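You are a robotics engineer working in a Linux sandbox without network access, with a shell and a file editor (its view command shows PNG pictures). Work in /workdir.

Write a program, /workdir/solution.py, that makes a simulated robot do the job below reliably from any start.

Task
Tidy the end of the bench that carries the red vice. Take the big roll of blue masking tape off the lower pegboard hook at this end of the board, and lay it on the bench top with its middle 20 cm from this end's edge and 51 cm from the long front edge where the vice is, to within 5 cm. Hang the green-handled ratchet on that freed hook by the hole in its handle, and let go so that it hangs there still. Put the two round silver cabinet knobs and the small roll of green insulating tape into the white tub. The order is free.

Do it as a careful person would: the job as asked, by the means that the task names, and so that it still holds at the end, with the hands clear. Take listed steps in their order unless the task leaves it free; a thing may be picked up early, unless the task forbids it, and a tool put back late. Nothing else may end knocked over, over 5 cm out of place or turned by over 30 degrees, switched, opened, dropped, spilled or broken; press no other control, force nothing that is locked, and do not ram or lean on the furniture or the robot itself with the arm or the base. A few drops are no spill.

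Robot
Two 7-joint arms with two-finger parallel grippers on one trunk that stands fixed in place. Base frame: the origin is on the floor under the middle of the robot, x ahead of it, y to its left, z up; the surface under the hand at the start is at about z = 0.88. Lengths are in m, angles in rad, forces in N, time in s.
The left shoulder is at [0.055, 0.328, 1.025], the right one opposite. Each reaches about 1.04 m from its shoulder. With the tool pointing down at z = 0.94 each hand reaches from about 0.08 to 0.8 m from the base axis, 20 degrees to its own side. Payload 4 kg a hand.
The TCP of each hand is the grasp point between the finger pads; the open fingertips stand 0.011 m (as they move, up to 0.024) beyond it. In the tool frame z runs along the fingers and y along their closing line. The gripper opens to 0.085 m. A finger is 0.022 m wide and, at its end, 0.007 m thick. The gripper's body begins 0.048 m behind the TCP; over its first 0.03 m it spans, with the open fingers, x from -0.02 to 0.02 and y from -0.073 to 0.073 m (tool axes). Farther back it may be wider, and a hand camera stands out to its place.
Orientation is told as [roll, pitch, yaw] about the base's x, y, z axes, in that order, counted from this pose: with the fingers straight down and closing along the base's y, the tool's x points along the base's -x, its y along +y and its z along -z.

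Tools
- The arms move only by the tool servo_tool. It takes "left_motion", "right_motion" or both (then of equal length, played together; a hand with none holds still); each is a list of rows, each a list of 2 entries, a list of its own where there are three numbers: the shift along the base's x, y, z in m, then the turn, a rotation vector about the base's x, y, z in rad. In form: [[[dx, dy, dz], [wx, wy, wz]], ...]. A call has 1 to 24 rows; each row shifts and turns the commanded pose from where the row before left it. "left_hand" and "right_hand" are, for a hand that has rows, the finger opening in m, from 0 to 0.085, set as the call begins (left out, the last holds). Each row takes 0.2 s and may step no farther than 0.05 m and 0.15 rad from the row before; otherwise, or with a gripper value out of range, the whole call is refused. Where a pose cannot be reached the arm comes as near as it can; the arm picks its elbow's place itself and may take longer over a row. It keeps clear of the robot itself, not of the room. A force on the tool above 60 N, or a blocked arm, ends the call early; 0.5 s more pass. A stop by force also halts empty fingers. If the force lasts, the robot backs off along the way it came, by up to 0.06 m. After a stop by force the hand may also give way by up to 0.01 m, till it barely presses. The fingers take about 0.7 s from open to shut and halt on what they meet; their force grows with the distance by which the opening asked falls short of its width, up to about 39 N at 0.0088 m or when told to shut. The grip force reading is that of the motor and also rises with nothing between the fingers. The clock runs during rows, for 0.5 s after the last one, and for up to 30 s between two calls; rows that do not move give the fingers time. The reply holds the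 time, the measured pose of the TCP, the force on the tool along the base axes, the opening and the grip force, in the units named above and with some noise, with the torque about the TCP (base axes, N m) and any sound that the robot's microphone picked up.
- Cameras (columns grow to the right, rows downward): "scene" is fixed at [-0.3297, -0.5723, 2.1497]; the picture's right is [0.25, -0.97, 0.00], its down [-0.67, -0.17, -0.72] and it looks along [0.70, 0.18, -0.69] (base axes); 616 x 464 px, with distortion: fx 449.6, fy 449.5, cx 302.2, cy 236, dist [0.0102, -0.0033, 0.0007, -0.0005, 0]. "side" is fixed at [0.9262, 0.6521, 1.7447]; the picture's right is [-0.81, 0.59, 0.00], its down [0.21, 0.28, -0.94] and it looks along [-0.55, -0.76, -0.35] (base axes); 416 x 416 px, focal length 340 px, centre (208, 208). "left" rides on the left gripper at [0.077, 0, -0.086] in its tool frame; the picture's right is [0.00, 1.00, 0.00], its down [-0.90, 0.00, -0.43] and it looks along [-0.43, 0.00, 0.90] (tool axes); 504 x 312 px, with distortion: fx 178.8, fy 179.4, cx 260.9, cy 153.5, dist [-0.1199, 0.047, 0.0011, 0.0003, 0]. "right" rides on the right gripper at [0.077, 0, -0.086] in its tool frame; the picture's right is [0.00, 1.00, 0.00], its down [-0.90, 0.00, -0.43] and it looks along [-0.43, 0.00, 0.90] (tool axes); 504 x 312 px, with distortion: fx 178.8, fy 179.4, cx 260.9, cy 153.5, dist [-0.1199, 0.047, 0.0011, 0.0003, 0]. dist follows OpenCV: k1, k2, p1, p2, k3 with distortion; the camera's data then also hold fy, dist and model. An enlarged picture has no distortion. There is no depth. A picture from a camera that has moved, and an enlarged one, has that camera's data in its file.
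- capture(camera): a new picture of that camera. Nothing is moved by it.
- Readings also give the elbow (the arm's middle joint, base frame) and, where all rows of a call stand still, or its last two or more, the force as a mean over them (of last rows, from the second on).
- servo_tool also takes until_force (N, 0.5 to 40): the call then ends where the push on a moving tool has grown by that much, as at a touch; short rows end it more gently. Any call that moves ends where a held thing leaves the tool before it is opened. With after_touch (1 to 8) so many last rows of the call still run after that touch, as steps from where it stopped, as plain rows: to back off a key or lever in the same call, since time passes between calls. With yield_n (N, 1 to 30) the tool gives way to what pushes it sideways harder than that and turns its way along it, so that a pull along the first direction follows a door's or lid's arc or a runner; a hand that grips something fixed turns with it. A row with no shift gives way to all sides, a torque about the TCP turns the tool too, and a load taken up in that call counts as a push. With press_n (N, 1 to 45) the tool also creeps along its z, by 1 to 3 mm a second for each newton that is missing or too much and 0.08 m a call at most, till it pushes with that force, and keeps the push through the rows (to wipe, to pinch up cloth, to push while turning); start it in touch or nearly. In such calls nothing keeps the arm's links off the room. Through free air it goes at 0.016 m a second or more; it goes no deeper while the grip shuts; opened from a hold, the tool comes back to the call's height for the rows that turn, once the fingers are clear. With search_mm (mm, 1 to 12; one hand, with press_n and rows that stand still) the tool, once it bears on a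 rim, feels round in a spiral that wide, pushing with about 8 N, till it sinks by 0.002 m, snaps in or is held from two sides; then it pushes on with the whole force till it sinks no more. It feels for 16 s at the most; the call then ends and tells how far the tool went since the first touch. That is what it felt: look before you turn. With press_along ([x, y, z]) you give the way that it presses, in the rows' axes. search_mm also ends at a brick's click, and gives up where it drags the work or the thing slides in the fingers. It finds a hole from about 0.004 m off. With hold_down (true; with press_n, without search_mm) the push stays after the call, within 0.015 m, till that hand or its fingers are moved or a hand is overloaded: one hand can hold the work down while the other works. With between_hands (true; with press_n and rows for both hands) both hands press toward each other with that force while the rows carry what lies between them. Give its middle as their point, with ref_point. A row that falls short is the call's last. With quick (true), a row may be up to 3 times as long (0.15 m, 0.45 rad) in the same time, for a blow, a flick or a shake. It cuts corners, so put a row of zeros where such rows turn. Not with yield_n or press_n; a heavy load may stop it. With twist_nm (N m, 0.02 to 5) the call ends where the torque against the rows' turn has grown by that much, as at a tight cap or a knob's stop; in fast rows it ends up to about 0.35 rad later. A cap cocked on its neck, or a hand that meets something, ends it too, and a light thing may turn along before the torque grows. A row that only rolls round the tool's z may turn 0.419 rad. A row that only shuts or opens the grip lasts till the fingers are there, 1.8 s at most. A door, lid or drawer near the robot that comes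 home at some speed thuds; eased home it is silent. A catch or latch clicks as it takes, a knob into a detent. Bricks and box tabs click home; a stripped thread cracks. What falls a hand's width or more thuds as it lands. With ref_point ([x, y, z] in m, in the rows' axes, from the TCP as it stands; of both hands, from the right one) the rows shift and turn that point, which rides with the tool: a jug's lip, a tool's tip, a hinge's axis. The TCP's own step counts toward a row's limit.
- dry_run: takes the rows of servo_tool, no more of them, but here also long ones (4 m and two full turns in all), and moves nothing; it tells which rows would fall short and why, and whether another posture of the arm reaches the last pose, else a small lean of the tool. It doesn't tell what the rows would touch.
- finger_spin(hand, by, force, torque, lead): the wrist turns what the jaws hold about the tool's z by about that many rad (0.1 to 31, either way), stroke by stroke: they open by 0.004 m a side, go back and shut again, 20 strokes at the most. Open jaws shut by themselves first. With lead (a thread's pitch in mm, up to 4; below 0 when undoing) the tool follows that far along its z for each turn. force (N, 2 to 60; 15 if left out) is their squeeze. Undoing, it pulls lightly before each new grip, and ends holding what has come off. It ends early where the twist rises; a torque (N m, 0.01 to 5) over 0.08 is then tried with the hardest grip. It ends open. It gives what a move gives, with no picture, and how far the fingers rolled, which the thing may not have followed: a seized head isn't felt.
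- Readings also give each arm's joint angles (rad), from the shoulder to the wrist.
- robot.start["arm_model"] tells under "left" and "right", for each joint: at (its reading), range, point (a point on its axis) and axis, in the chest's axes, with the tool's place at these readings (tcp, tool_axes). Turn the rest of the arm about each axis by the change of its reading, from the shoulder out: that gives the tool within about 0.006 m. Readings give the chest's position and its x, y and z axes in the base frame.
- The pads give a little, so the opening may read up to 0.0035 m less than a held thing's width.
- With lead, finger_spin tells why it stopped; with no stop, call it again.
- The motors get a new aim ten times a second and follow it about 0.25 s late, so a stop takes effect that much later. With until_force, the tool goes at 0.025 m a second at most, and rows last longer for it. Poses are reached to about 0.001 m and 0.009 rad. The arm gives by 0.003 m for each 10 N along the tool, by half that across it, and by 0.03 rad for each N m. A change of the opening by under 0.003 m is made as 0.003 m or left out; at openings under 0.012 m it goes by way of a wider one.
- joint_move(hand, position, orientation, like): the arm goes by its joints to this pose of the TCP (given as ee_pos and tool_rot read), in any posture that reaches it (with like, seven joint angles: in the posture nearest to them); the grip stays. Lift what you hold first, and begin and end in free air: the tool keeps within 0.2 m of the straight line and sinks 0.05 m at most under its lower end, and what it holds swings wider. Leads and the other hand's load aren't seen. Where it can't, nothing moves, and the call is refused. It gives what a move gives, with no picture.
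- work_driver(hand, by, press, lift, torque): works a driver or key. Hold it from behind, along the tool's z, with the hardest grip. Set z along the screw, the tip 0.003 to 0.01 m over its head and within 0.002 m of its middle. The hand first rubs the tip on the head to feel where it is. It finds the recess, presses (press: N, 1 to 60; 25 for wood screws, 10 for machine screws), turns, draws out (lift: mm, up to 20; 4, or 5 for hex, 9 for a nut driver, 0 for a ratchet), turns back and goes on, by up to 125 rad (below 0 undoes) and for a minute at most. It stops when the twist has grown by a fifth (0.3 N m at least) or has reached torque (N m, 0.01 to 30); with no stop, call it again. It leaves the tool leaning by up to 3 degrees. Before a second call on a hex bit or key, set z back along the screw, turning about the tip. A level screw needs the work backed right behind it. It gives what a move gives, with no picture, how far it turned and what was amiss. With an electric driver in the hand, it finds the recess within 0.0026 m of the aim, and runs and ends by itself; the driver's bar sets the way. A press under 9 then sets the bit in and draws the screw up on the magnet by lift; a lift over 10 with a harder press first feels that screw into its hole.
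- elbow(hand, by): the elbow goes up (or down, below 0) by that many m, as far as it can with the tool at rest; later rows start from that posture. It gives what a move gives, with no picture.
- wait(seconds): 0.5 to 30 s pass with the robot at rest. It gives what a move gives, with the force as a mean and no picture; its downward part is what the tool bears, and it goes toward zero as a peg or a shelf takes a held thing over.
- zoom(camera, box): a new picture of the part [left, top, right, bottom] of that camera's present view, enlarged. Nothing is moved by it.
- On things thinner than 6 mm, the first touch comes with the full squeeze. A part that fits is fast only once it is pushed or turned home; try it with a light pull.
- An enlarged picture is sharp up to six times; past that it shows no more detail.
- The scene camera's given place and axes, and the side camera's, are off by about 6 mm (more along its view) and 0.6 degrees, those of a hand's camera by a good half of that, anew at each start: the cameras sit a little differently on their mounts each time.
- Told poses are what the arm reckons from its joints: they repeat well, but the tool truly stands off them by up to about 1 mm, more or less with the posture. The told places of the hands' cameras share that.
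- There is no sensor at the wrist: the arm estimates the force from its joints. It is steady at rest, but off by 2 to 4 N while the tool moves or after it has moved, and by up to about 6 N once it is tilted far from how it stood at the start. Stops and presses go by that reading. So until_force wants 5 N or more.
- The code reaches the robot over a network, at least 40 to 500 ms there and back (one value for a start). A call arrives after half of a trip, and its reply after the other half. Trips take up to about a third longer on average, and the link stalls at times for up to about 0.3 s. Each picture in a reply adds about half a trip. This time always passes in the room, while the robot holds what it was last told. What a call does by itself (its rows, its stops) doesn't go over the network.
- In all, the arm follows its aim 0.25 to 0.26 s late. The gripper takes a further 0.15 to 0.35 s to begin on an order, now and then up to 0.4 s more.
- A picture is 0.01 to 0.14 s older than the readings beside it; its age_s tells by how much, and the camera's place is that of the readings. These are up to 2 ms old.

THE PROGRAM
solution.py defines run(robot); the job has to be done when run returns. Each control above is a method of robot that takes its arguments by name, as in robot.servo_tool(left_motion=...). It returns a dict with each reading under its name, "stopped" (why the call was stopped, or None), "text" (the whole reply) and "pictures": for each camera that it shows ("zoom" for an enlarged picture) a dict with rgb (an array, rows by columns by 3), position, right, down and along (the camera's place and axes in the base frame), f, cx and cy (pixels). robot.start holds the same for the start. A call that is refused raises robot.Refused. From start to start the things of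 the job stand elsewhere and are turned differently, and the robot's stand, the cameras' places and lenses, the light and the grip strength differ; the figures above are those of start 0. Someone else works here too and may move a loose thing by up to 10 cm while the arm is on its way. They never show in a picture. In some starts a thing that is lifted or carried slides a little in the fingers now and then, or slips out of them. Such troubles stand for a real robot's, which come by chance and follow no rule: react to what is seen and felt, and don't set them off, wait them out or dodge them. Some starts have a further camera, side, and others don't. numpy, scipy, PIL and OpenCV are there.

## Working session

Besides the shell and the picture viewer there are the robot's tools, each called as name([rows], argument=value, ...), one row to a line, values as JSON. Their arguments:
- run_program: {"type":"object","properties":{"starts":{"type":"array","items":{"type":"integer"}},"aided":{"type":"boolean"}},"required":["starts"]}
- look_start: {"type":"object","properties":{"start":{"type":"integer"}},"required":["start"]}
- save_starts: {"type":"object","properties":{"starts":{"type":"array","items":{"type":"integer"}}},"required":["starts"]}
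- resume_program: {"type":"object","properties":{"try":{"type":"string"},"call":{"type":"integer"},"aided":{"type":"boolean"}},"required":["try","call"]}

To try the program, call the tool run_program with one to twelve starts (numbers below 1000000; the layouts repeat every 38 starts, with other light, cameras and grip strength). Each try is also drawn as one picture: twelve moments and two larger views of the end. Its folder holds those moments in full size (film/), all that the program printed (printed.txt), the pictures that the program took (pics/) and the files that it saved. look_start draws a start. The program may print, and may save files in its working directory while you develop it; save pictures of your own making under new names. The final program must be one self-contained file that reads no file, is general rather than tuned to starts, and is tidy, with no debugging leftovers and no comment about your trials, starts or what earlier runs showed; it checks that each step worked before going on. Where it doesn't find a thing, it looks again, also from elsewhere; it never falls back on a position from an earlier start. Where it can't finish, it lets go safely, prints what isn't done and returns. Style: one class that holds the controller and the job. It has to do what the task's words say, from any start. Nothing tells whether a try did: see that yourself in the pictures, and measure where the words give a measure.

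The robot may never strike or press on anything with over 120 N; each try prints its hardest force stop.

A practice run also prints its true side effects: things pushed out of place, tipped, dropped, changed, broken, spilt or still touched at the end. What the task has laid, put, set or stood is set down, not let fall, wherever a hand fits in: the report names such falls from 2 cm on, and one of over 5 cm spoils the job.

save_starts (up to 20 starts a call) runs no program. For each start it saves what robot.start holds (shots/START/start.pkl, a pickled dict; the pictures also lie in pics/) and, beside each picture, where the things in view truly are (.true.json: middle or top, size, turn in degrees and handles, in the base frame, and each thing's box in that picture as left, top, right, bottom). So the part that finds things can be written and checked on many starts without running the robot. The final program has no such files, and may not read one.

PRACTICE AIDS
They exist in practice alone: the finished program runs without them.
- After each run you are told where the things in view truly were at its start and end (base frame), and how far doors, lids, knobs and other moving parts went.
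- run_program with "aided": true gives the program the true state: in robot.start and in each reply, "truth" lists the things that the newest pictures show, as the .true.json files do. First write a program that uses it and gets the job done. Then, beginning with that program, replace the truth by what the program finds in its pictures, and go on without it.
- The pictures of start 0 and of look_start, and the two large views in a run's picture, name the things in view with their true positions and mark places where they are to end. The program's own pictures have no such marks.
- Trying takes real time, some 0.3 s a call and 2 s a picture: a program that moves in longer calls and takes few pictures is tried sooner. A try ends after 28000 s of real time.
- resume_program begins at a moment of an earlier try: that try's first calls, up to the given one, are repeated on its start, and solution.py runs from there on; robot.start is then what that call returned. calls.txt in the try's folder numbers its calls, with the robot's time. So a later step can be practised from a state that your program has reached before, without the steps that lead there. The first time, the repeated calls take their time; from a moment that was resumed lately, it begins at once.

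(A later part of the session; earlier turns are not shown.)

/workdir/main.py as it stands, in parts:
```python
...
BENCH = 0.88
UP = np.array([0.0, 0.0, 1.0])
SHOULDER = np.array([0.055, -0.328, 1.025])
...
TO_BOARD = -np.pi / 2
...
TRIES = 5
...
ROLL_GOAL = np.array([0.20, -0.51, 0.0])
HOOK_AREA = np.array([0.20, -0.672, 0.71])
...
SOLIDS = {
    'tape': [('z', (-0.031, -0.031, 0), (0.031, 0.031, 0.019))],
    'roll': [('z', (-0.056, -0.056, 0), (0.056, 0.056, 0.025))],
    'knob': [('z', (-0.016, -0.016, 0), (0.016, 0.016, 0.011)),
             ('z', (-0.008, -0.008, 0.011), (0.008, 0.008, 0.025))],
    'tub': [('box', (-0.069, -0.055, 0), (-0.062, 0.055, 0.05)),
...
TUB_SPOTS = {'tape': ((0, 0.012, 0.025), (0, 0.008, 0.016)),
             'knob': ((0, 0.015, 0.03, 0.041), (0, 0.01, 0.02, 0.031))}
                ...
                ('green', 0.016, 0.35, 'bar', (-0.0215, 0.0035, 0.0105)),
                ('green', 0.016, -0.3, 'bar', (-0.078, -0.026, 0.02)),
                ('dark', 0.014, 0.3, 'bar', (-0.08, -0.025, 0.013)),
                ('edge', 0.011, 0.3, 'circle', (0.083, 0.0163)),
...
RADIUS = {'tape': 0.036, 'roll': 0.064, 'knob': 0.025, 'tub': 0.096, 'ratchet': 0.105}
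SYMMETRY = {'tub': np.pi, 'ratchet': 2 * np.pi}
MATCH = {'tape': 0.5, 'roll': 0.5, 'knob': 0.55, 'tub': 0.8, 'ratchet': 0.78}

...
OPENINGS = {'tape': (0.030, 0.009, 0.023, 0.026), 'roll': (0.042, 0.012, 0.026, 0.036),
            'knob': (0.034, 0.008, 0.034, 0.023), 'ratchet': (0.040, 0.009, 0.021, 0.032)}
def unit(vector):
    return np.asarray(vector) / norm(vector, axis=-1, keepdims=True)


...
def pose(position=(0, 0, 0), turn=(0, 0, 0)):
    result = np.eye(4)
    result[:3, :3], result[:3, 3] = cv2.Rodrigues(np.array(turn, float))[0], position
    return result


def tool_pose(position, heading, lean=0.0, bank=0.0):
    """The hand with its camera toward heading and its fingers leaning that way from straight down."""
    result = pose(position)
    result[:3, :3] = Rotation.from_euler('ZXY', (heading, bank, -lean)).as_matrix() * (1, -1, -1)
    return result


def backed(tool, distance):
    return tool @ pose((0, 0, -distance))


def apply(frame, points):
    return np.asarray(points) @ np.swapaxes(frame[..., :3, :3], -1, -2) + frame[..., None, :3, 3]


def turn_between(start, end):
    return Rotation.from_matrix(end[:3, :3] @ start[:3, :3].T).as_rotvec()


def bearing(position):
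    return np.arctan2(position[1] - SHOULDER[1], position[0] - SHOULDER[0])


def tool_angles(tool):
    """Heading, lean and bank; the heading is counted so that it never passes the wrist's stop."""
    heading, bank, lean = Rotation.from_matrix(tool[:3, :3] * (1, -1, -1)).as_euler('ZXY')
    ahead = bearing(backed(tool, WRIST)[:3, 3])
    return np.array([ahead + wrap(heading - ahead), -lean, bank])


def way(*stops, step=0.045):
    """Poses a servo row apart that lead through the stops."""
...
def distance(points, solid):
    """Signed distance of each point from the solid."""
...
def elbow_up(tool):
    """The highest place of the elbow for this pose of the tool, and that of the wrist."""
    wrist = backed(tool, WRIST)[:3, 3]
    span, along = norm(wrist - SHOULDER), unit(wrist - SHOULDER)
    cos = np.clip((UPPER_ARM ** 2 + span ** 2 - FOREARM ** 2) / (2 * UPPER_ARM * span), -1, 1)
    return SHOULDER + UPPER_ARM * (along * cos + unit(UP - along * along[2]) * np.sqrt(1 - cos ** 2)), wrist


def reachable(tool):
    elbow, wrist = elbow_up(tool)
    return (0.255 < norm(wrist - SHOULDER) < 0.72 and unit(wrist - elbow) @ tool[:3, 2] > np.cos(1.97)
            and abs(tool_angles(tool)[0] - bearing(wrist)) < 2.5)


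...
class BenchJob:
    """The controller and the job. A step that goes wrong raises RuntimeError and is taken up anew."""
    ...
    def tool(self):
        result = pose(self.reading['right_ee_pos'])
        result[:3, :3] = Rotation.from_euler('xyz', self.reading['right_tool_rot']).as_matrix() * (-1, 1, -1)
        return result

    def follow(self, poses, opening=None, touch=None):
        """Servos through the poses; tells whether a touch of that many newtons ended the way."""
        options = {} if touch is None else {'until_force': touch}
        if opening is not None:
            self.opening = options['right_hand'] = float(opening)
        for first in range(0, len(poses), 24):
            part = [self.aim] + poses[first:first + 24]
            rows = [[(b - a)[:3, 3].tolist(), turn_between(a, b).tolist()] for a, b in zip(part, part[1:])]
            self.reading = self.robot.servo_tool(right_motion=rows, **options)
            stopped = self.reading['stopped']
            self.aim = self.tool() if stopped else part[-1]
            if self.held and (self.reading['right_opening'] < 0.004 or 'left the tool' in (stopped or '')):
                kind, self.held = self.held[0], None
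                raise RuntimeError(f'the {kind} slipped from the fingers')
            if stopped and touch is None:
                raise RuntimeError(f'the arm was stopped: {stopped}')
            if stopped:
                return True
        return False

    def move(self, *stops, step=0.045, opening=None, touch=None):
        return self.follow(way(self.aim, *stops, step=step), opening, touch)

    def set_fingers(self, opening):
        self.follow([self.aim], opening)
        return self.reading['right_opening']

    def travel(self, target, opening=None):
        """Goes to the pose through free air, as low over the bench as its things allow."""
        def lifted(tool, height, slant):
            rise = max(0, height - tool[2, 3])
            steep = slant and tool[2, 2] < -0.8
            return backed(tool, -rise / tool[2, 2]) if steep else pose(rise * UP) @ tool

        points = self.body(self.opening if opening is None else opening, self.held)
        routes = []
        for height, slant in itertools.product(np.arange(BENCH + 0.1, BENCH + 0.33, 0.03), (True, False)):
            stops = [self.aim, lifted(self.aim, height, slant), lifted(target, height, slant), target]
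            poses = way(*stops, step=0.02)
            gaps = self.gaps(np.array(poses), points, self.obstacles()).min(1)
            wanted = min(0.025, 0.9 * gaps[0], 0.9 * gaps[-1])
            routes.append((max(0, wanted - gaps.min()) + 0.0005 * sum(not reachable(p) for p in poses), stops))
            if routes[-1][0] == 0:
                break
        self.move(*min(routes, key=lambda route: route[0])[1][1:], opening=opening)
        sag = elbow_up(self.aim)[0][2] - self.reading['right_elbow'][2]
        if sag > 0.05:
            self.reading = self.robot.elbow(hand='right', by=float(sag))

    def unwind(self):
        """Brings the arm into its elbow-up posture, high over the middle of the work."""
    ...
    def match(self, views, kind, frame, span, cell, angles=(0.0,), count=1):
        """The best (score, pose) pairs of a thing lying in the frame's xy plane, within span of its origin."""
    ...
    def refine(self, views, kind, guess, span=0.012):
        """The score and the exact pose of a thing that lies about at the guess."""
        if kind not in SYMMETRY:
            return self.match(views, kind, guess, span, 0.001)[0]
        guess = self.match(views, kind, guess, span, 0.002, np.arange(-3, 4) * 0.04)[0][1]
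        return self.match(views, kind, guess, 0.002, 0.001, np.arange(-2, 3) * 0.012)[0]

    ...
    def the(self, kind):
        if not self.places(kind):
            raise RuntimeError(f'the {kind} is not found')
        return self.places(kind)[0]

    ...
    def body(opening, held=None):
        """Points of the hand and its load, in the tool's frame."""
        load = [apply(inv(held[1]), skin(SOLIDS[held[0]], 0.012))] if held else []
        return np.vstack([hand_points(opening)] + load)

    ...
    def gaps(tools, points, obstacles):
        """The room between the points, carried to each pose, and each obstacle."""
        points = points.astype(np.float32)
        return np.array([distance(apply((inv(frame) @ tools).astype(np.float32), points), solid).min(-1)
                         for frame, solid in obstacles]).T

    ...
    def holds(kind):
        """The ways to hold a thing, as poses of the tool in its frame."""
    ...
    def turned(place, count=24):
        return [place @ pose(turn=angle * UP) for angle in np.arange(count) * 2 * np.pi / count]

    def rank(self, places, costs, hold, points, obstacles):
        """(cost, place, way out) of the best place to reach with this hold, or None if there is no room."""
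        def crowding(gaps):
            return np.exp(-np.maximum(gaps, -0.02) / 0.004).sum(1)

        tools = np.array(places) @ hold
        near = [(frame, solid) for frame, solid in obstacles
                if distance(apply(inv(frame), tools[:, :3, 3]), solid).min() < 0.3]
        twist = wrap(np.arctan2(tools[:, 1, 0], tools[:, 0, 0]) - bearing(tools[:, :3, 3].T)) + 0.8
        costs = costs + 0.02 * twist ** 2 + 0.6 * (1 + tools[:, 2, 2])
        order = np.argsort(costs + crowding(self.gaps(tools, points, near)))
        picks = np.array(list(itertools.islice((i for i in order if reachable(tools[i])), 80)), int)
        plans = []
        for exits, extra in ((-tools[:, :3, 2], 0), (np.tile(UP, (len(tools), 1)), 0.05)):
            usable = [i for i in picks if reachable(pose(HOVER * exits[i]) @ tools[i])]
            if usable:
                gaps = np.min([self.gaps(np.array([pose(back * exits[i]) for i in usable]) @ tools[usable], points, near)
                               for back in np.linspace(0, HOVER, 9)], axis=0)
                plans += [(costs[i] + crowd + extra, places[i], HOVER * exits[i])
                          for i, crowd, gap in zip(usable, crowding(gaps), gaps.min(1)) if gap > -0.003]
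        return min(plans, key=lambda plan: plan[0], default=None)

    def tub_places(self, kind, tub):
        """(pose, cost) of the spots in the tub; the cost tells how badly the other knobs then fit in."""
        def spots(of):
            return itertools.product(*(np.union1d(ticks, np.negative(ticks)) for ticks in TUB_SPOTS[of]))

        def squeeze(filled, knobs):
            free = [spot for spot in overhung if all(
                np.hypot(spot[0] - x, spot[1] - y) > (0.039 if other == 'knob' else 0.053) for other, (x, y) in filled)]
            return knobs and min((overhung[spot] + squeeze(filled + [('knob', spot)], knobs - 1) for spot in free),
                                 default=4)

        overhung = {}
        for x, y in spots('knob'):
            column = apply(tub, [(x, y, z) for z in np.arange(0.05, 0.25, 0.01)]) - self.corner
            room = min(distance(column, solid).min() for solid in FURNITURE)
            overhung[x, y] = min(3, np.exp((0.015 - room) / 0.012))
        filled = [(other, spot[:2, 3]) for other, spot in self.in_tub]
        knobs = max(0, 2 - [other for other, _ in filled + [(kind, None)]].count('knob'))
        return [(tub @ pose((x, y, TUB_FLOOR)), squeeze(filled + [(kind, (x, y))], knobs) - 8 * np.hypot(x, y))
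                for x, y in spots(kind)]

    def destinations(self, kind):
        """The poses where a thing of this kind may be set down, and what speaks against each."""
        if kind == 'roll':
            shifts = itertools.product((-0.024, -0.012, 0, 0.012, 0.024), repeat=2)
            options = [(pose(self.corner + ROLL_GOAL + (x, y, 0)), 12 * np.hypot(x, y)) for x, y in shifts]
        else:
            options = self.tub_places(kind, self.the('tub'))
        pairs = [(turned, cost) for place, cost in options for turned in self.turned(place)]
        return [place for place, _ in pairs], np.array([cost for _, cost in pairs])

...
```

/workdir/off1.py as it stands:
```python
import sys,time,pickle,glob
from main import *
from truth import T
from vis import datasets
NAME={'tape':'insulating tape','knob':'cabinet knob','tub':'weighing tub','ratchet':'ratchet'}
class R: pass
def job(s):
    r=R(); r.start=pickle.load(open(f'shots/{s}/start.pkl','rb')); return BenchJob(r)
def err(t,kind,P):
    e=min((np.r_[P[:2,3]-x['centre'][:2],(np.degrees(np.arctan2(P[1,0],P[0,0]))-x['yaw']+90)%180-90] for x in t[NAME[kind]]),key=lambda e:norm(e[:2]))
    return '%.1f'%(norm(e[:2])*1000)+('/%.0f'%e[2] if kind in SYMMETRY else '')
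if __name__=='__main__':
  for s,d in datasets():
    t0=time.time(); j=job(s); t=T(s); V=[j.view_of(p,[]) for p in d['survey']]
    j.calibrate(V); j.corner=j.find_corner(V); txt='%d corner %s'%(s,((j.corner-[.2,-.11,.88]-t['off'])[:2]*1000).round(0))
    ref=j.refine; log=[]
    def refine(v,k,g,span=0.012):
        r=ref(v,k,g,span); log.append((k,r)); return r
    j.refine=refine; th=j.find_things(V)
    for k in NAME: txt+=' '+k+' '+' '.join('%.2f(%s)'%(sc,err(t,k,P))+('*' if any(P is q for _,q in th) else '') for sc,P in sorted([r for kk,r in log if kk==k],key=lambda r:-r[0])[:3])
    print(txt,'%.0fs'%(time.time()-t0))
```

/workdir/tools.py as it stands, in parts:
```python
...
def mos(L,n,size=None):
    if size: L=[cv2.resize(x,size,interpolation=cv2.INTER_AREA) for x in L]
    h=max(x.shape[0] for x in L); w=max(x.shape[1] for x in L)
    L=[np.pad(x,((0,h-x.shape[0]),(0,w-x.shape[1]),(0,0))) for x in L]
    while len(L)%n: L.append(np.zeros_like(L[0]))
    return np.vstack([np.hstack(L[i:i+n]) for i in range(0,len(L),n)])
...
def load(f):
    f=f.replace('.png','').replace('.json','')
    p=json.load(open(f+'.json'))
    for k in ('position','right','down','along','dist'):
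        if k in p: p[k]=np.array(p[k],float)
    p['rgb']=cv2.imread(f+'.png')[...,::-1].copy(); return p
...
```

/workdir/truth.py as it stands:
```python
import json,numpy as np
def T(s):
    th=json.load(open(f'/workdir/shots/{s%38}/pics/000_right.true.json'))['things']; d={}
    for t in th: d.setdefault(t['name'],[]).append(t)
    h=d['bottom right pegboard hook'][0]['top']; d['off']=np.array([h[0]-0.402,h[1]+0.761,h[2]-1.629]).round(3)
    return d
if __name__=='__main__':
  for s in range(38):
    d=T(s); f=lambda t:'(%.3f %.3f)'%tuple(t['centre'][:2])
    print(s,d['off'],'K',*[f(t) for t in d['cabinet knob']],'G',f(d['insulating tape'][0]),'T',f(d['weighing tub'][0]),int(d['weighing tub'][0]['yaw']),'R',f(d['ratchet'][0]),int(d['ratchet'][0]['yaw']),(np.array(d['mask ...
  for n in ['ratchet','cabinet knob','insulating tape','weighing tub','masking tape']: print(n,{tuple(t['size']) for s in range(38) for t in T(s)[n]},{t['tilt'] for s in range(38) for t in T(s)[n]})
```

```bash
cd /workdir && python3 - <<'EOF'
s=open('main.py').read()
s=s.replace("""            return itertools.product(*(np.union1d(ticks, np.negative(ticks)) for ticks in TUB_SPOTS[of]))
""","""            grid = itertools.product(*(np.union1d(ticks, np.negative(ticks)) for ticks in TUB_SPOTS[of]))
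            return [spot for spot in grid if np.hypot(*spot) < 0.05]
""")
s=s.replace("knobs) - 8 * np.hypot(x, y))","knobs) - 25 * np.hypot(x, y))")
s=s.replace('"""(cost, place, way out) of the best place to reach with this hold, or None if there is no room."""','"""(cost, place, way out) for the places that the hand can reach with this hold, the best first."""')
s=s.replace("return min(plans, key=lambda plan: plan[0], default=None)","return sorted(plans, key=lambda plan: plan[0])")
a=s.index("    def destinations(")
s=s[:a]+'''    def bench_places(self, angles):
        """Poses all over the part of the bench that lies between the vice and the pegboard."""
        return [pose(self.corner + (x, y, 0), angle * UP) for x in np.arange(0.06, 0.46, 0.035)
                for y in np.arange(-0.58, -0.22, 0.035) for angle in angles]

    def destinations(self, kind):
        """The poses where a thing of this kind may be set down, and what speaks against each."""
        if kind == 'ratchet':
            keep_free = [(pose(self.corner + ROLL_GOAL), solid) for solid in SOLIDS['roll']]
            points = self.body(OPENINGS[kind][0], (kind, HANGING_HOLD))
            places = self.bench_places(np.pi / 2 + np.array((-0.3, 0, 0.3)))
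            costs = np.array([0.3 * abs(place[0, 0]) + abs(place[0, 3] - 0.5) for place in places])
            obstacles = self.obstacles(*self.places(kind)) + keep_free
            options = [(place, cost) for cost, place, _ in self.rank(places, costs, HANGING_HOLD, points, obstacles)]
        elif kind == 'roll':
            shifts = itertools.product((-0.024, -0.012, 0, 0.012, 0.024), repeat=2)
            options = [(place, 25 * np.hypot(x, y)) for x, y in shifts
                       for place in self.turned(pose(self.corner + ROLL_GOAL + (x, y, 0)))]
        else:
            options = [(place, cost) for spot, cost in self.tub_places(kind, self.the('tub'))
                       for place in self.turned(spot)]
        if not options:
            raise RuntimeError(f'there is no room for the {kind}')
        return [place for place, _ in options], np.array([cost for _, cost in options])

    def plan_put(self, kind, hold, destinations, source=None):
        points = self.body(OPENINGS[kind][3], (kind, hold))
        return self.rank(*destinations, hold, points, self.obstacles(source))

    def plan_pick(self, kind, place, hold):
        stances = [place] if kind in SYMMETRY else self.turned(place)
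        return self.rank(stances, 0, hold, self.body(OPENINGS[kind][0]), self.obstacles(place))

    # ---------------------------------------------------------------- handling

    def spot(self, kind, place):
        """Looks at a thing from where the hand is; gives its pose, or None if it is not there."""
        view = self.look(place[:3, 3] + 0.015 * UP, 3 if RADIUS[kind] < 0.05 else 2)
        score, seen = self.refine([view], kind, place, 0.03)
        return seen if score > CLOSE_MATCH[kind] else None

    def confirm(self, kind, place):
        """The exact pose of a thing that should still lie at this place."""
        seen = self.spot(kind, place)
        if seen is None or norm((seen - place)[:3, 3]) > 0.006 or norm(turn_between(place, seen)) > 0.06:
            raise RuntimeError(f'the {kind} is not where it was seen before')
        return seen

    def grasp(self, kind, hold, target):
        """Moves in with open fingers and shuts them on the thing."""
        opening, least, most, _ = OPENINGS[kind]
        outside = self.aim
        if self.move(target, touch=8) and norm((self.aim - target)[:3, 3]) > 0.003:
            trouble = f'the fingers touched something on their way to the {kind}'
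        elif not least < self.set_fingers(0) < most:
            trouble = f'the fingers did not shut on the {kind}'
        else:
            self.held = (kind, hold)
            return
        self.set_fingers(opening)
        self.move(outside)
        raise RuntimeError(trouble)

    def pick(self, kind, place, hold, stance, way_out):
        self.travel(pose(way_out) @ stance @ hold, OPENINGS[kind][0])
        target = self.confirm(kind, stance) @ hold
        self.grasp(kind, hold, target)
        self.things = [thing for thing in self.things if thing[1] is not place]
        self.move(pose(way_out) @ target, step=0.02)

    def fetch(self, kind):
        """Takes a thing from the bench with the hold that leaves most room there and where it is to go."""
        place, destinations, plans = self.the(kind), self.destinations(kind), []
        for hold in self.holds(kind):
            for cost, *pick in self.plan_pick(kind, place, hold)[:1]:
                plans += [(cost + put[0], hold, *pick) for put in self.plan_put(kind, hold, destinations, place)[:1]]
        if not plans:
            raise RuntimeError(f'there is no room to move the {kind}')
        self.pick(kind, place, *min(plans, key=lambda plan: plan[0])[1:])

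    def put(self, destinations, into=None):
        """Sets the held thing down, on the bench or into the tub at that pose; gives where it then lies."""
        kind, hold = self.held
        plans = self.plan_put(kind, hold, destinations)
        if not plans:
            raise RuntimeError(f'there is no room to set the {kind} down')
        _, place, way_out = plans[0]
        self.travel(pose(way_out) @ place @ hold)
        if into is not None:
            place = self.confirm('tub', into) @ inv(into) @ place
        target = place @ hold
        self.move(target, pose(-0.004 * UP) @ target, touch=6)
        if (self.tool() - target)[2, 3] > (0.014 if into is None else 0.022):
            self.move(pose(way_out) @ target)
            raise RuntimeError(f'something is in the way of the {kind}')
        self.held = None
        self.set_fingers(max(OPENINGS[kind][3], self.reading['right_opening'] + 0.007))
        self.move(pose(way_out) @ target, step=0.02)
        seen = self.spot(kind, place)
        if seen is None:
            raise RuntimeError(f'the {kind} is not seen where it was set down')
        return seen

    def shift(self, kind):
        """Takes a thing to its place on the bench."""
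        if not self.held:
            self.fetch(kind)
        place = self.put(self.destinations(kind))
        self.things.append((kind, place))

    # ---------------------------------------------------------------- the job

    def stow(self, kind):
        if not self.held:
            self.fetch(kind)
        tub = self.the('tub')
        place = self.put(self.destinations(kind), tub)
        self.in_tub.append((kind, inv(tub) @ place))

    def find_roll(self):
        """The pose of the roll on its hook."""
        middle, views = self.corner + HOOK_AREA, []
        for offset in ((-0.06, 0.2, 0.01), (-0.02, 0.2, -0.06), (-0.1, 0.2, -0.06)):
            self.travel(tool_pose(middle + offset, TO_BOARD + 0.2, 1.67), OPENINGS['roll'][0])
            views.append(self.look(middle, 3))
        fits = [self.match(views, 'roll', pose(middle + (0, depth, 0), (-np.pi / 2, 0, 0)), 0.025, 0.001)[0]
                for depth in np.arange(-0.04, -0.01, 0.002)]
        score, place = max(fits, key=lambda fit: fit[0])
        if score < MATCH['roll']:
            raise RuntimeError('the roll is not found on its hook')
        return place

    def unhook_roll(self):
        """Takes the roll by its near wall, and lifts it along the hook and over its upturned tips."""
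        place = self.find_roll()
        grip = tool_pose(place[:3, 3] + (-0.047, 0.0295, -0.0055), TO_BOARD, np.radians(110))
        self.travel(pose((0, 0.06, 0)) @ grip)
        self.grasp('roll', inv(place) @ grip, grip)
        self.roll_down = True
        lifts = (0, 0.004, 0.0075), (-0.002, 0.032, 0.0125), (-0.004, 0.042, 0.0365), (-0.004, 0.117, 0.0385)
        if self.move(*(pose(lift) @ grip for lift in lifts), touch=20):
            raise RuntimeError('the roll caught on its hook')

    def roll_laid(self):
        return any(norm(place[:3, 3] - self.corner - ROLL_GOAL) < 0.04 for place in self.places('roll'))

    def ratchet_ready(self):
        """The plan to take the ratchet for hanging, if it lies right for that and clear of the roll's place."""
        place = self.the('ratchet')
        goal = apply(inv(place), [self.corner + ROLL_GOAL + 0.01 * UP])
        clear = self.roll_down or min(distance(goal, solid)[0] for solid in SOLIDS['ratchet']) > 0.085
        plans = self.plan_pick('ratchet', place, HANGING_HOLD) if clear and place[1, 0] > 0.85 else []
        return plans[0][1:] if plans and plans[0][0] < 0.9 else None

    def lay_roll(self):
        if not self.roll_down:
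            if self.held or not self.ratchet_ready():
                self.shift('ratchet')
            self.unwind()
            self.unhook_roll()
        self.shift('roll')

    def hang_ratchet(self):
        if not self.held:
            if not self.ratchet_ready():
                self.shift('ratchet')
            plan = self.ratchet_ready()
            if not plan:
                raise RuntimeError('the ratchet does not lie right to be taken for hanging')
            self.unwind()
            self.pick('ratchet', self.the('ratchet'), HANGING_HOLD, *plan)
        self.hung = True

    def stowed(self, kind):
        return [other for other, _ in self.in_tub].count(kind)

    def work(self):
        steps = [('the green tape in the tub', lambda: self.stowed('tape'), lambda: self.stow('tape')),
                 ('a knob in the tub', lambda: self.stowed('knob'), lambda: self.stow('knob')),
                 ('the second knob in the tub', lambda: self.stowed('knob') > 1, lambda: self.stow('knob')),
                 ('the blue roll at its place', self.roll_laid, self.lay_roll),
                 ('the ratchet on the hook', lambda: self.hung, self.hang_ratchet)]
        stale = True
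        for name, done, step in steps:
            for _ in range(TRIES):
                try:
                    if stale:
                        self.unwind()
                        self.survey()
                        stale = False
                    if done():
                        break
                    step()
                except (RuntimeError, self.robot.Refused) as trouble:
                    print(f'Trouble with {name}: {trouble}.')
                    stale = True


def run(robot):
    BenchJob(robot).work()
'''
s=s.replace("MATCH = {'tape': 0.5,","CLOSE_MATCH = {'tape': 0.45, 'roll': 0.45, 'knob': 0.45, 'tub': 0.55, 'ratchet': 0.6}\nMATCH = {'tape': 0.5,")
s=s.replace('''def backed(tool, distance):''','''# The ratchet is hung with the hand leaning over its head, so that the camera sees the hole.
HANGING_HOLD = tool_pose((0.0255, 0, 0.0255), np.pi, np.radians(55))


def backed(tool, distance):''')
open('main.py','w').write(s)
EOF
cat > dev.py <<'EOF'


# ======================= dev only =======================
import pickle, time, traceback
LOG = []
def log(*a):
    LOG.append(' '.join(str(x) for x in a))
def f3(p): return '(' + ' '.join('%.4f' % x for x in p) + ')'
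def show(T):
    return f3(T[:3, 3]) + ' yaw %.1f' % np.degrees(np.arctan2(T[1, 0], T[0, 0]))
def showt(T):
    return f3(T[:3, 3]) + ' hlb ' + str(np.degrees(tool_angles(T)).round().tolist())
class Dev(BenchJob):
    def __init__(self, robot):
        if 'right' not in robot.start.get('pictures', {}):
            robot.start['pictures'] = robot.capture(camera='right')['pictures']
        super().__init__(robot); self.views = []; self.states = []
    def follow(self, poses, opening=None, touch=None):
        try: return super().follow(poses, opening, touch)
        finally:
            r = self.reading
            log('  mv t=%.1f' % r['clock'], showt(self.tool()), 'err', ((self.tool() - poses[-1])[:3, 3] * 1000).round(1), 'w', r['right_opening'], 'F', r['right_contact_force'], 'q', np.round(r['right_joint angles'], 1).tolist(), 'el %.2f' % r['right_elbow'][2], (r['stopped'] or '')[:90])
    def look(self, target, zoom):
        v = super().look(target, zoom); v['tool'] = self.tool(); v['target'] = np.array(target); self.views.append(v); return v
    def spot(self, kind, place):
        ref = self.refine; out = []
        self.refine = lambda *a: (out.append(ref(*a)), out[-1])[1]
        try: return super().spot(kind, place)
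        finally:
            del self.refine; log('SPOT', kind, 'view', len(self.views) - 1, 'score %.2f' % out[0][0], show(out[0][1]), 'shift', ((out[0][1] - place)[:2, 3] * 1000).round(1))
            self.views[-1]['spot'] = (kind, place)
    def survey(self, *a):
        super().survey(*a); log('SURVEY corner', f3(self.corner), *[k + show(p) for k, p in self.things], 'tub:', [k for k, _ in self.in_tub])
    def find_roll(self):
        p = super().find_roll(); log('ROLL', f3(p[:3, 3] - self.corner)); return p
    def snap(self, name):
        st = {k: v for k, v in self.__dict__.items() if k not in ('robot', 'views', 'states', 'lens', 'reading')}
        self.states.append((name, self.reading['clock'], pickle.loads(pickle.dumps(st)))); log('STEP', name, 't', self.reading['clock'])
for _n in ('stow', 'shift', 'unhook_roll', 'hang_ratchet', 'put', 'pick', 'thread'):
    def _w(n=_n):
        def f(self, *a):
            self.snap(n + ' ' + ' '.join(x for x in a if isinstance(x, str))); return getattr(BenchJob, n)(self, *a)
        return f
    setattr(Dev, _n, _w())
_print = print
def print(*a):
    _print(*a); log('PRINT', *a)
def finish(job):
    open('log.txt', 'w').write('\n'.join(LOG) + '\n')
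    pickle.dump({'views': job.views, 'states': job.states, 'mount': job.mount, 'cast': job.cast, 'corner': job.corner}, open('dev.pkl', 'wb'))
def run(robot):
    job = Dev(robot)
    try: job.work()
    except Exception: print(traceback.format_exc()[-900:])
    finish(job)
EOF
cat main.py dev.py > solution.py; python3 -c "import solution"
```

```text
(no output)
```

run_program(starts=[0,1])

```text
start 0: the program ran to its end; ended at 297 s after 115 calls; force stops 0; side effects: ratchet is still touched; picture: runs/024_start0/film.png
truly, at the start (base frame, m): masking tape middle [0.402, -0.794, 1.591], turned -11.0 degrees; ratchet middle [0.469, -0.521, 0.896], turned 169.0 degrees; bottom right pegboard hook top [0.402, -0.761, 1.629], turned 180.0 degrees; insulating tape middle [0.371, -0.331, 0.889], turned -139.0 degrees; weighing tub inside top [0.5, -0.383, 0.883], turned -84.0 degrees; cabinet knob middle [0.448, -0.197, 0.892], turned 44.0 degrees; cabinet knob middle [0.223, -0.349, 0.892], turned 155.0 degrees; weighing tub middle [0.5, -0.383, 0.905], turned -84.0 degrees; vice jaw middle [0.34, -0.097, 0.958], slid to 0.0 (shut 0.0, open 0.064); vice screw handle middle [0.316, -0.007, 0.93], turned to 0.0 degrees (shut 0.0, open 3840.0); bench grinder wheels middle [0.77, -0.43, 1.005], turned to 0.0 degrees (shut 0.0, open 180.0)
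truly, at the end (base frame, m): masking tape middle [0.398, -0.621, 0.892], turned -73.0 degrees; ratchet middle [0.507, -0.621, 0.996], turned 90.0 degrees; bottom right pegboard hook top [0.402, -0.761, 1.629], turned 180.0 degrees; insulating tape middle [0.503, -0.357, 0.893], turned -68.0 degrees; weighing tub inside top [0.5, -0.383, 0.883], turned -84.0 degrees; cabinet knob middle [0.495, -0.426, 0.896], turned -55.0 degrees; cabinet knob middle [0.535, -0.413, 0.896], turned -140.0 degrees; weighing tub middle [0.5, -0.383, 0.905], turned -84.0 degrees; bench grinder wheels middle [0.77, -0.43, 1.005], turned to 0.0 degrees (shut 0.0, open 180.0); bench grinder switch middle [0.77, -0.355, 0.908], turned to -7.0 degrees (shut -7.0, open 7.0); vice screw handle middle [0.316, -0.007, 0.93], turned to 0.0 degrees (shut 0.0, open 3840.0)
truly, parts that move: vice jaw slides from 0 (shut) to 64 (open) mm: 0 at the start, 0 to 0 on the way, 0 at the end; vice screw handle turns from 0 (shut) to 3840 (open) degrees: 0 at the start, 0 to 0 on the way, 0 at the end; bench grinder wheels turns from 0 (shut) to 180 (open) degrees: 0 at the start, 0 to 0 on the way, 0 at the end; bench grinder switch turns from -7 (shut) to 7 (open) degrees: -7 at the start, -7 to -7 on the way, -7 at the end
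Trouble with the green tape in the tub: the fingers touched something on their way to the tape.

start 1: the program ran to its end; ended at 290 s after 118 calls; force stops 0; side effects: ratchet is still touched; picture: runs/024_start1/film.png
truly, at the start (base frame, m): masking tape middle [0.402, -0.794, 1.591], turned -11.0 degrees; ratchet middle [0.396, -0.448, 0.896], turned 44.0 degrees; bottom right pegboard hook top [0.402, -0.761, 1.629], turned 180.0 degrees; insulating tape middle [0.438, -0.289, 0.889], turned -11.0 degrees; weighing tub inside top [0.643, -0.212, 0.883], turned -114.0 degrees; cabinet knob middle [0.345, -0.33, 0.892], turned -28.0 degrees; cabinet knob middle [0.451, -0.172, 0.892], turned -45.0 degrees; vice jaw middle [0.34, -0.097, 0.958], slid to 0.0 (shut 0.0, open 0.064); weighing tub middle [0.643, -0.212, 0.905], turned -114.0 degrees; vice screw handle middle [0.316, -0.007, 0.93], turned to 0.0 degrees (shut 0.0, open 3840.0); bench grinder wheels middle [0.77, -0.43, 1.005], turned to 0.0 degrees (shut 0.0, open 180.0)
truly, at the end (base frame, m): masking tape middle [0.398, -0.618, 0.892], turned -73.0 degrees; ratchet middle [0.507, -0.509, 0.954], turned 91.0 degrees; bottom right pegboard hook top [0.402, -0.761, 1.629], turned 180.0 degrees; insulating tape middle [0.626, -0.231, 0.893], turned -5.0 degrees; weighing tub inside top [0.643, -0.212, 0.883], turned -114.0 degrees; cabinet knob middle [0.684, -0.198, 0.896], turned 22.0 degrees; cabinet knob middle [0.641, -0.167, 0.896], turned -144.0 degrees; bench grinder wheels middle [0.77, -0.43, 1.005], turned to 0.0 degrees (shut 0.0, open 180.0); bench grinder switch middle [0.77, -0.355, 0.908], turned to -7.0 degrees (shut -7.0, open 7.0); weighing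 tub middle [0.643, -0.212, 0.905], turned -114.0 degrees; vice screw handle middle [0.316, -0.007, 0.93], turned to 0.0 degrees (shut 0.0, open 3840.0); vice jaw middle [0.34, -0.097, 0.958], slid to 0.0 (shut 0.0, open 0.064)
truly, parts that move: vice jaw slides from 0 (shut) to 64 (open) mm: 0 at the start, 0 to 0 on the way, 0 at the end; vice screw handle turns from 0 (shut) to 3840 (open) degrees: 0 at the start, 0 to 0 on the way, 0 at the end; bench grinder wheels turns from 0 (shut) to 180 (open) degrees: 0 at the start, 0 to 0 on the way, 0 at the end; bench grinder switch turns from -7 (shut) to 7 (open) degrees: -7 at the start, -7 to -7 on the way, -7 at the end
Trouble with the blue roll at its place: the fingers did not shut on the ratchet.
```

```bash
cd /workdir && grep -v '  mv' runs/024_start0/log.txt | cut -c1-250; grep -B6 -A1 PRINT runs/024_start0/log.txt | cut -c1-230; echo; grep -v '  mv' runs/024_start1/log.txt | grep -v STEP| cut -c1-250; grep -B6 PRINT runs/024_start1/log.txt | cut -c1-200
```

```text
SURVEY corner (0.2010 -0.1110 0.8800) tub(0.5009 -0.3823 0.8800) yaw 95.8 ratchet(0.4707 -0.5200 0.8800) yaw 169.8 tape(0.3720 -0.3300 0.8800) yaw 0.0 knob(0.4490 -0.1970 0.8800) yaw 0.0 knob(0.2240 -0.3490 0.8800) yaw 0.0 tub: []
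STEP stow tape t 32.5
STEP pick tape t 32.5
SPOT tape view 10 score 0.95 (0.3710 -0.3310 0.8800) yaw -90.0 shift [-1. -1.]
PRINT Trouble with the green tape in the tub: the fingers touched something on their way to the tape.
SURVEY corner (0.2010 -0.1110 0.8800) tub(0.5009 -0.3823 0.8800) yaw 95.8 ratchet(0.4707 -0.5200 0.8800) yaw 169.8 tape(0.3200 -0.3610 0.8800) yaw 0.0 knob(0.4490 -0.1970 0.8800) yaw 0.0 knob(0.2240 -0.3480 0.8800) yaw 0.0 tub: []
STEP stow tape t 101.1
STEP pick tape t 101.1
SPOT tape view 21 score 0.96 (0.3195 -0.3601 0.8800) yaw -60.0 shift [-0.5  0.9]
STEP put  t 137.6
SPOT tub view 22 score 1.11 (0.4999 -0.3824 0.8800) yaw 95.8 shift [-1.  -0.1]
SPOT tape view 23 score 0.94 (0.5034 -0.3569 0.8830) yaw 5.8 shift [-2.  -0.2]
STEP stow knob t 151.3
STEP pick knob t 151.3
SPOT knob view 24 score 0.92 (0.4478 -0.1963 0.8800) yaw 15.0 shift [-1.2  0.7]
STEP put  t 167.0
SPOT tub view 25 score 1.17 (0.5011 -0.3843 0.8800) yaw 95.8 shift [ 0.2 -2. ]
SPOT knob view 26 score 0.64 (0.4953 -0.4261 0.8830) yaw -84.2 shift [0. 0.]
STEP stow knob t 181.2
STEP pick knob t 181.2
SPOT knob view 27 score 0.81 (0.2230 -0.3490 0.8800) yaw -90.0 shift [-1. -1.]
STEP put  t 198.4
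SPOT tub view 28 score 0.68 (0.5013 -0.3862 0.8800) yaw 95.8 shift [ 0.4 -4. ]
SPOT knob view 29 score 0.69 (0.5352 -0.4130 0.8830) yaw -24.2 shift [0. 0.]
STEP shift ratchet t 211.9
STEP pick ratchet t 211.9
SPOT ratchet view 30 score 1.05 (0.4686 -0.5206 0.8800) yaw 169.1 shift [-2.1 -0.6]
STEP put  t 225.9
SPOT ratchet view 31 score 1.11 (0.5060 -0.6220 0.8800) yaw 90.0 shift [ 0. -1.]
STEP unhook_roll  t 244.9
ROLL (0.2020 -0.6940 0.7100)
STEP shift roll t 267.5
STEP put  t 267.5
SPOT roll view 35 score 0.83 (0.3980 -0.6200 0.8800) yaw 0.0 shift [-3.  1.]
STEP hang_ratchet  t 280.9
STEP pick ratchet t 285.1
SPOT ratchet view 36 score 0.99 (0.5060 -0.6220 0.8800) yaw 90.0 shift [0. 0.]
STEP pick tape t 32.5
  mv t=62.5 (0.3510 -0.3042 1.0090) hlb [-90.0, 12.0, -0.0] err [ 1.  -0.4  0.6] w 0.03 F [1.5, -1.3, 2.8] q [0.7, 0.0, 0.4, 2.0, 0.2, 1.2, -1.9] el 1.45 
SPOT tape view 10 score 0.95 (0.3710 -0.3310 0.8800) yaw -90.0 shift [-1. -1.]
  mv t=67.5 (0.3502 -0.3230 0.9202) hlb [-90.0, 12.0, -0.0] err [1.2 1.7 9.8] w 0.0303 F [1.6, 4.0, 1.7] q [0.6, 0.2, 0.4, 2.2, 0.2, 0.9, -1.9] el 1.44 stopped in row 3 (right hand): the force on the tool changed by as much as was
  mv t=68.3 (0.3502 -0.3229 0.9202) hlb [-90.0, 12.0, -0.0] err [0.  0.1 0. ] w 0.03 F [1.6, 4.0, 1.1] q [0.6, 0.2, 0.4, 2.2, 0.2, 0.9, -1.9] el 1.44 
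  mv t=69.6 (0.3498 -0.3037 1.0085) hlb [-90.0, 11.0, 0.0] err [-0.2  0.1  0.1] w 0.03 F [1.5, 3.3, -0.5] q [0.7, 0.0, 0.4, 2.0, 0.2, 1.2, -1.9] el 1.45 
PRINT Trouble with the green tape in the tub: the fingers touched something on their way to the tape.
  mv t=71.7 (0.4198 -0.3798 1.1600) hlb [-90.0, -0.0, 0.0] err [-0.2  0.2 -0. ] w 0.03 F [-0.4, 1.6, 0.6] q [0.4, 0.1, 0.6, 1.4, -0.1, 1.7, -1.3] el 1.44 

SURVEY corner (0.2010 -0.1110 0.8800) tub(0.6441 -0.2122 0.8800) yaw 65.8 ratchet(0.3964 -0.4484 0.8800) yaw 43.5 tape(0.4380 -0.2890 0.8800) yaw 0.0 knob(0.4520 -0.1720 0.8800) yaw 0.0 knob(0.3460 -0.3300 0.8800) yaw 0.0 tub: []
SPOT tape view 10 score 0.94 (0.4389 -0.2895 0.8800) yaw -30.0 shift [ 0.9 -0.5]
SPOT tub view 11 score 1.06 (0.6441 -0.2122 0.8800) yaw 65.8 shift [0. 0.]
SPOT tape view 12 score 0.96 (0.6266 -0.2317 0.8830) yaw -24.2 shift [0. 0.]
SPOT knob view 13 score 0.76 (0.4510 -0.1717 0.8800) yaw -15.0 shift [-1.   0.3]
SPOT tub view 14 score 1.15 (0.6428 -0.2127 0.8800) yaw 65.8 shift [-1.3 -0.5]
SPOT knob view 15 score 0.68 (0.6414 -0.1671 0.8830) yaw -114.2 shift [0. 0.]
SPOT knob view 16 score 0.88 (0.3460 -0.3300 0.8800) yaw -75.0 shift [0. 0.]
SPOT tub view 17 score 1.04 (0.6441 -0.2122 0.8800) yaw 65.8 shift [0. 0.]
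SPOT knob view 18 score 0.69 (0.6838 -0.1972 0.8830) yaw -24.2 shift [-0.9  0.4]
SPOT ratchet view 19 score 1.02 (0.3921 -0.4525 0.8800) yaw 45.8 shift [-4.3 -4.1]
PRINT Trouble with the blue roll at its place: the fingers did not shut on the ratchet.
SURVEY corner (0.2010 -0.1110 0.8800) tub(0.6437 -0.2131 0.8800) yaw 65.8 ratchet(0.3957 -0.4477 0.8800) yaw 43.5 tub: ['tape', 'knob', 'knob']
SPOT ratchet view 30 score 0.91 (0.3986 -0.4449 0.8800) yaw 43.5 shift [2.9 2.8]
SPOT ratchet view 31 score 0.86 (0.5080 -0.5880 0.8800) yaw 90.0 shift [ 2. -2.]
ROLL (0.2010 -0.6960 0.7120)
SPOT roll view 35 score 0.84 (0.3980 -0.6190 0.8800) yaw 0.0 shift [-3.  2.]
SPOT ratchet view 36 score 1.09 (0.5070 -0.5930 0.8800) yaw 92.3 shift [-1. -5.]
  mv t=146.2 (0.6845 -0.1979 1.0794) hlb [-24.0, 0.0, -0.0] err [268.1 231.5  71.9] w 0.04 F [1.7, 1.3, -1.1] q [0.2, 1.0, 0.3, 0.1, -0.2, 2.1, -0.6] el 1.24 
SPOT ratchet view 19 score 1.02 (0.3921 -0.4525 0.8800) yaw 45.8 shift [-4.3 -4.1]
  mv t=152.9 (0.6789 -0.2011 0.9797) hlb [-22.0, 0.0, -0.0] err [267.7 231.7  72.2] w 0.04 F [1.0, 0.4, -0.6] q [0.3, 0.9, 0.2, 0.8, -0.2, 1.5, -0.5] el 1.30 
  mv t=154.4 (0.6789 -0.2012 0.9797) hlb [-22.0, 0.0, -0.0] err [267.7 231.6  72.2] w 0.0 F [0.9, 0.3, -0.7] q [0.3, 0.9, 0.2, 0.8, -0.2, 1.5, -0.5] el 1.30 
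  mv t=155.8 (0.6789 -0.2012 0.9797) hlb [-22.0, 0.0, -0.0] err [267.7 231.6  72.2] w 0.04 F [1.0, 0.3, -0.6] q [0.3, 0.9, 0.2, 0.8, -0.2, 1.5, -0.5] el 1.30 
  mv t=157.4 (0.6838 -0.1980 1.0796) hlb [-24.0, 0.0, 0.0] err [267.4 231.4  72.1] w 0.04 F [1.1, 0.5, -0.1] q [0.2, 1.0, 0.2, 0.2, -0.2, 2.0, -0.6] el 1.26 
PRINT Trouble with the blue roll at its place: the fingers did not shut on the ratchet.
```

```bash
cd /workdir && python3 - <<'EOF'
s=open('main.py').read()
s=s.replace("""            self.aim = self.tool() if stopped else part[-1]
""","""            short = norm((self.tool() - part[-1])[:3, 3]) > 0.012 or norm(turn_between(self.tool(), part[-1])) > 0.06
            self.aim = self.tool() if stopped or short else part[-1]
""")
s=s.replace("""            if stopped:
                return True
        return False
""","""            if stopped:
                return True
            if short:
                raise RuntimeError('the arm fell short of its aim')
        return False
""")
a=s.index("        points = self.body(self.opening if opening is None"); b=s.index("        sag = elbow_up")
s=s[:a]+'''        def routes():
            for height, slant in itertools.product(np.arange(BENCH + 0.1, BENCH + 0.33, 0.04), (True, False)):
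                first, last = lifted(self.aim, height, slant), lifted(target, height, slant)
                yield [first, last, target]
                (x0, y0), (x1, y1) = first[:2, 3], last[:2, 3]
                for x, y in ((x0, y1), (x1, y0), (0.42, y0), (0.42, y1)):
                    yield [first, tool_pose((x, y, height), *(tool_angles(first) + tool_angles(last)) / 2), last, target]

        points, obstacles = self.body(self.opening if opening is None else opening, self.held), self.obstacles()
        wanted = min(0.025, 0.9 * self.gaps(np.array([self.aim, target]), points, obstacles).min())
        best = (np.inf, None)
        for stops in routes():
            poses = way(self.aim, *stops, step=0.02)
            flaw = 0.005 * sum(not reachable(p, 0.01) for p in poses)
            if flaw < best[0]:
                flaw += max(0, wanted - self.gaps(np.array(poses), points, obstacles).min())
                best = min(best, (flaw, stops), key=lambda route: route[0])
            if flaw == 0:
                break
        self.move(*best[1], opening=opening)
'''+s[b:]
s=s.replace('''def reachable(tool):
    elbow, wrist = elbow_up(tool)
    return (0.255 < norm(wrist - SHOULDER) < 0.72 and unit(wrist - elbow) @ tool[:3, 2] > np.cos(1.97)
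            and abs(tool_angles(tool)[0] - bearing(wrist)) < 2.5)''','''def reachable(tool, slack=0.0):
    elbow, wrist = elbow_up(tool)
    return (0.26 - slack < norm(wrist - SHOULDER) < 0.712 + slack
            and unit(wrist - elbow) @ tool[:3, 2] > np.cos(1.93 + 6 * slack)
            and abs(tool_angles(tool)[0] - bearing(wrist)) < 2.5 + 20 * slack)''')
s=s.replace("('green', 0.016, -0.3, 'bar', (-0.078, -0.026, 0.02))","('green', 0.016, -0.3, 'bar', (-0.0825, -0.0215, 0.02))").replace("('dark', 0.014, 0.3, 'bar', (-0.08, -0.025, 0.013))","('dark', 0.016, 0.3, 'bar', (-0.0825, -0.0215, 0.013))")
open('main.py','w').write(s)
s=open('dev.py').read()
s=s.replace("(r['stopped'] or '')[:90])","(r['stopped'] or '')[:90], r['text'][:300] if norm((self.tool() - poses[-1])[:3, 3]) > 0.012 and not r['stopped'] else '')")
s=s.replace("def finish(job):\n","def finish(job):\n    job.snap('end')\n")
s=s.replace("    try: job.work()","    if STATE: job.__dict__.update(pickle.loads(bytes.fromhex(STATE)))\n    try: (EXPERIMENT or Dev.work)(job)")
s=s.replace("LOG = []","LOG = []; STATE = None; EXPERIMENT = None")
open('dev.py','w').write(s)
EOF
cat > mk.py <<'EOF'
# mk.py [run_dir state_index|-] [experiment.py]  -> solution.py
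import sys,pickle
src=open('main.py').read()+open('dev.py').read()
a=sys.argv[1:]
if a and a[0].startswith('runs'):
    d=pickle.load(open(a[0]+'/dev.pkl','rb'))
    if len(a)<2: print([(i,s[0],s[1]) for i,s in enumerate(d['states'])]); sys.exit()
    name,t,st=d['states'][int(a[1])]
    calls=[l.split() for l in open(a[0]+'/calls.txt') if l[0].isdigit()]
    print('state',name,t,'-> call',[c[0] for c in calls if float(c[1])<=t+0.25][-1])
    src+='\nSTATE=%r\n'%pickle.dumps(st).hex(); a=a[2:]
for f in a: src+='\n'+open(f).read()
open('solution.py','w').write(src)
EOF
cat > e.py <<'EOF'
def EXPERIMENT(j):
    j.reading=j.robot.wait(seconds=0.5); j.aim=j.tool()
    j.held=('ratchet',HANGING_HOLD); j.things=[t for t in j.things if t[0]!='ratchet']; j.opening=0
    hole=lambda: apply(j.tool()@inv(HANGING_HOLD),[(-0.0875,0,0.011)])[0]
    j.look(hole(),6); j.look(hole(),2)
    tip=j.corner+(0.191,-0.618,0.765)
    for off in ((-0.05,0.06,-0.04),(0.05,0.06,-0.04),(0.0,0.05,-0.03)):
        R=tool_pose((0,0,0),TO_BOARD,np.radians(87)); h=apply(R@inv(HANGING_HOLD),[(-0.0875,0,0.011)])[0]
        j.travel(pose(tip+off-h)@R); j.look(tip+(0.011,0,-0.005),6); j.look(hole(),6)
    j.look(hole(),2)
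EXPERIMENT=EXPERIMENT
EOF
python3 mk.py runs/024_start0 -1 e.py; tail -2 runs/024_start0/calls.txt; tail -3 runs/024_start0/log.txt | cut -c1-200;  tail -3 runs/024_start1/log.txt | cut -c1-200
```

```text
state pick ratchet 285.1 -> call 110
114 294.8 s servo_tool
115 296.7 s servo_tool
  mv t=293.4 (0.5059 -0.5967 0.9054) hlb [-90.0, 55.0, -0.0] err [-0.1 -0.2 -0.1] w 0.0403 F [1.0, 1.5, 3.7] q [0.1, 0.7, 0.2, 1.9, 1.2, 1.0, -2.4] el 1.34 
  mv t=294.8 (0.5057 -0.5968 0.9056) hlb [-90.0, 55.0, -0.0] err [-0.3 -0.3  0.1] w 0.0163 F [0.8, 2.0, 3.7] q [0.1, 0.7, 0.2, 1.9, 1.2, 1.0, -2.4] el 1.34 
  mv t=296.7 (0.5059 -0.5965 1.0053) hlb [-90.0, 55.0, 0.0] err [-0.1 -0.  -0.2] w 0.0163 F [3.4, 2.3, -1.7] q [0.1, 0.5, 0.2, 1.8, 1.0, 1.1, -2.1] el 1.39 
  mv t=286.5 (0.5053 -0.5674 0.9060) hlb [-88.0, 55.0, -0.0] err [-0.6  0.1  0.5] w 0.0403 F [0.9, -0.2, -0.8] q [0.1, 0.7, 0.1, 1.9, 1.2, 1.0, -2.5] el 1.35 
  mv t=288.0 (0.5061 -0.5669 0.9063) hlb [-88.0, 55.0, 0.0] err [0.2 0.6 0.8] w 0.0164 F [1.8, 0.8, -0.9] q [0.1, 0.7, 0.1, 1.9, 1.2, 1.0, -2.5] el 1.35 
  mv t=289.8 (0.5059 -0.4855 0.9640) hlb [-88.0, 55.0, -0.0] err [-0.   0.1  1.1] w 0.0164 F [1.8, -0.2, -4.8] q [0.3, 0.6, 0.1, 1.8, 1.0, 1.2, -2.3] el 1.37 
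```

resume_program(try="runs/024_start0", call=115)

```text
start 0: the program ran to its end; ended at 307 s after 14 calls; force stops 0; side effects: ratchet is still touched; picture: runs/025_start0/film.png
truly, at the start (base frame, m): masking tape middle [0.402, -0.794, 1.591], turned -11.0 degrees; ratchet middle [0.469, -0.521, 0.896], turned 169.0 degrees; bottom right pegboard hook top [0.402, -0.761, 1.629], turned 180.0 degrees; insulating tape middle [0.371, -0.331, 0.889], turned -139.0 degrees; weighing tub inside top [0.5, -0.383, 0.883], turned -84.0 degrees; cabinet knob middle [0.448, -0.197, 0.892], turned 44.0 degrees; cabinet knob middle [0.223, -0.349, 0.892], turned 155.0 degrees; weighing tub middle [0.5, -0.383, 0.905], turned -84.0 degrees; vice jaw middle [0.34, -0.097, 0.958], slid to 0.0 (shut 0.0, open 0.064); vice screw handle middle [0.316, -0.007, 0.93], turned to 0.0 degrees (shut 0.0, open 3840.0); bench grinder wheels middle [0.77, -0.43, 1.005], turned to 0.0 degrees (shut 0.0, open 180.0)
truly, at the end (base frame, m): masking tape middle [0.398, -0.621, 0.892], turned -73.0 degrees; ratchet middle [0.392, -0.601, 1.573], turned 90.0 degrees; bottom right pegboard hook top [0.402, -0.761, 1.629], turned 180.0 degrees; insulating tape middle [0.503, -0.357, 0.893], turned -68.0 degrees; weighing tub inside top [0.5, -0.383, 0.883], turned -84.0 degrees; cabinet knob middle [0.495, -0.426, 0.896], turned -55.0 degrees; cabinet knob middle [0.535, -0.413, 0.896], turned -140.0 degrees; cross screwdriver middle [0.402, -0.799, 1.788], turned -124.0 degrees; vice screw handle middle [0.316, -0.007, 0.93], turned to 0.0 degrees (shut 0.0, open 3840.0); rubber mallet middle [0.733, -0.8, 1.73], turned 89.0 degrees
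truly, parts that move: vice jaw slides from 0 (shut) to 64 (open) mm: 0 at the start, 0 to 0 on the way, 0 at the end; vice screw handle turns from 0 (shut) to 3840 (open) degrees: 0 at the start, 0 to 0 on the way, 0 at the end; bench grinder wheels turns from 0 (shut) to 180 (open) degrees: 0 at the start, 0 to 0 on the way, 0 at the end; bench grinder switch turns from -7 (shut) to 7 (open) degrees: -7 at the start, -7 to -7 on the way, -7 at the end
```

```bash
cd /workdir
cat > t2.py <<'EOF'
from off1 import *
from tools import mos
d=pickle.load(open('runs/025_start0/dev.pkl','rb'))
V=d['views']; g=lambda v:(255*(v['rgb'][...,::-1]/255.)**0.7).astype('uint8')
cv2.imwrite('view/a.png',mos([g(V[i]) for i in (0,3,7,2,4,8)],3))
EOF
python3 t2.py
```

```text
(no output)
```

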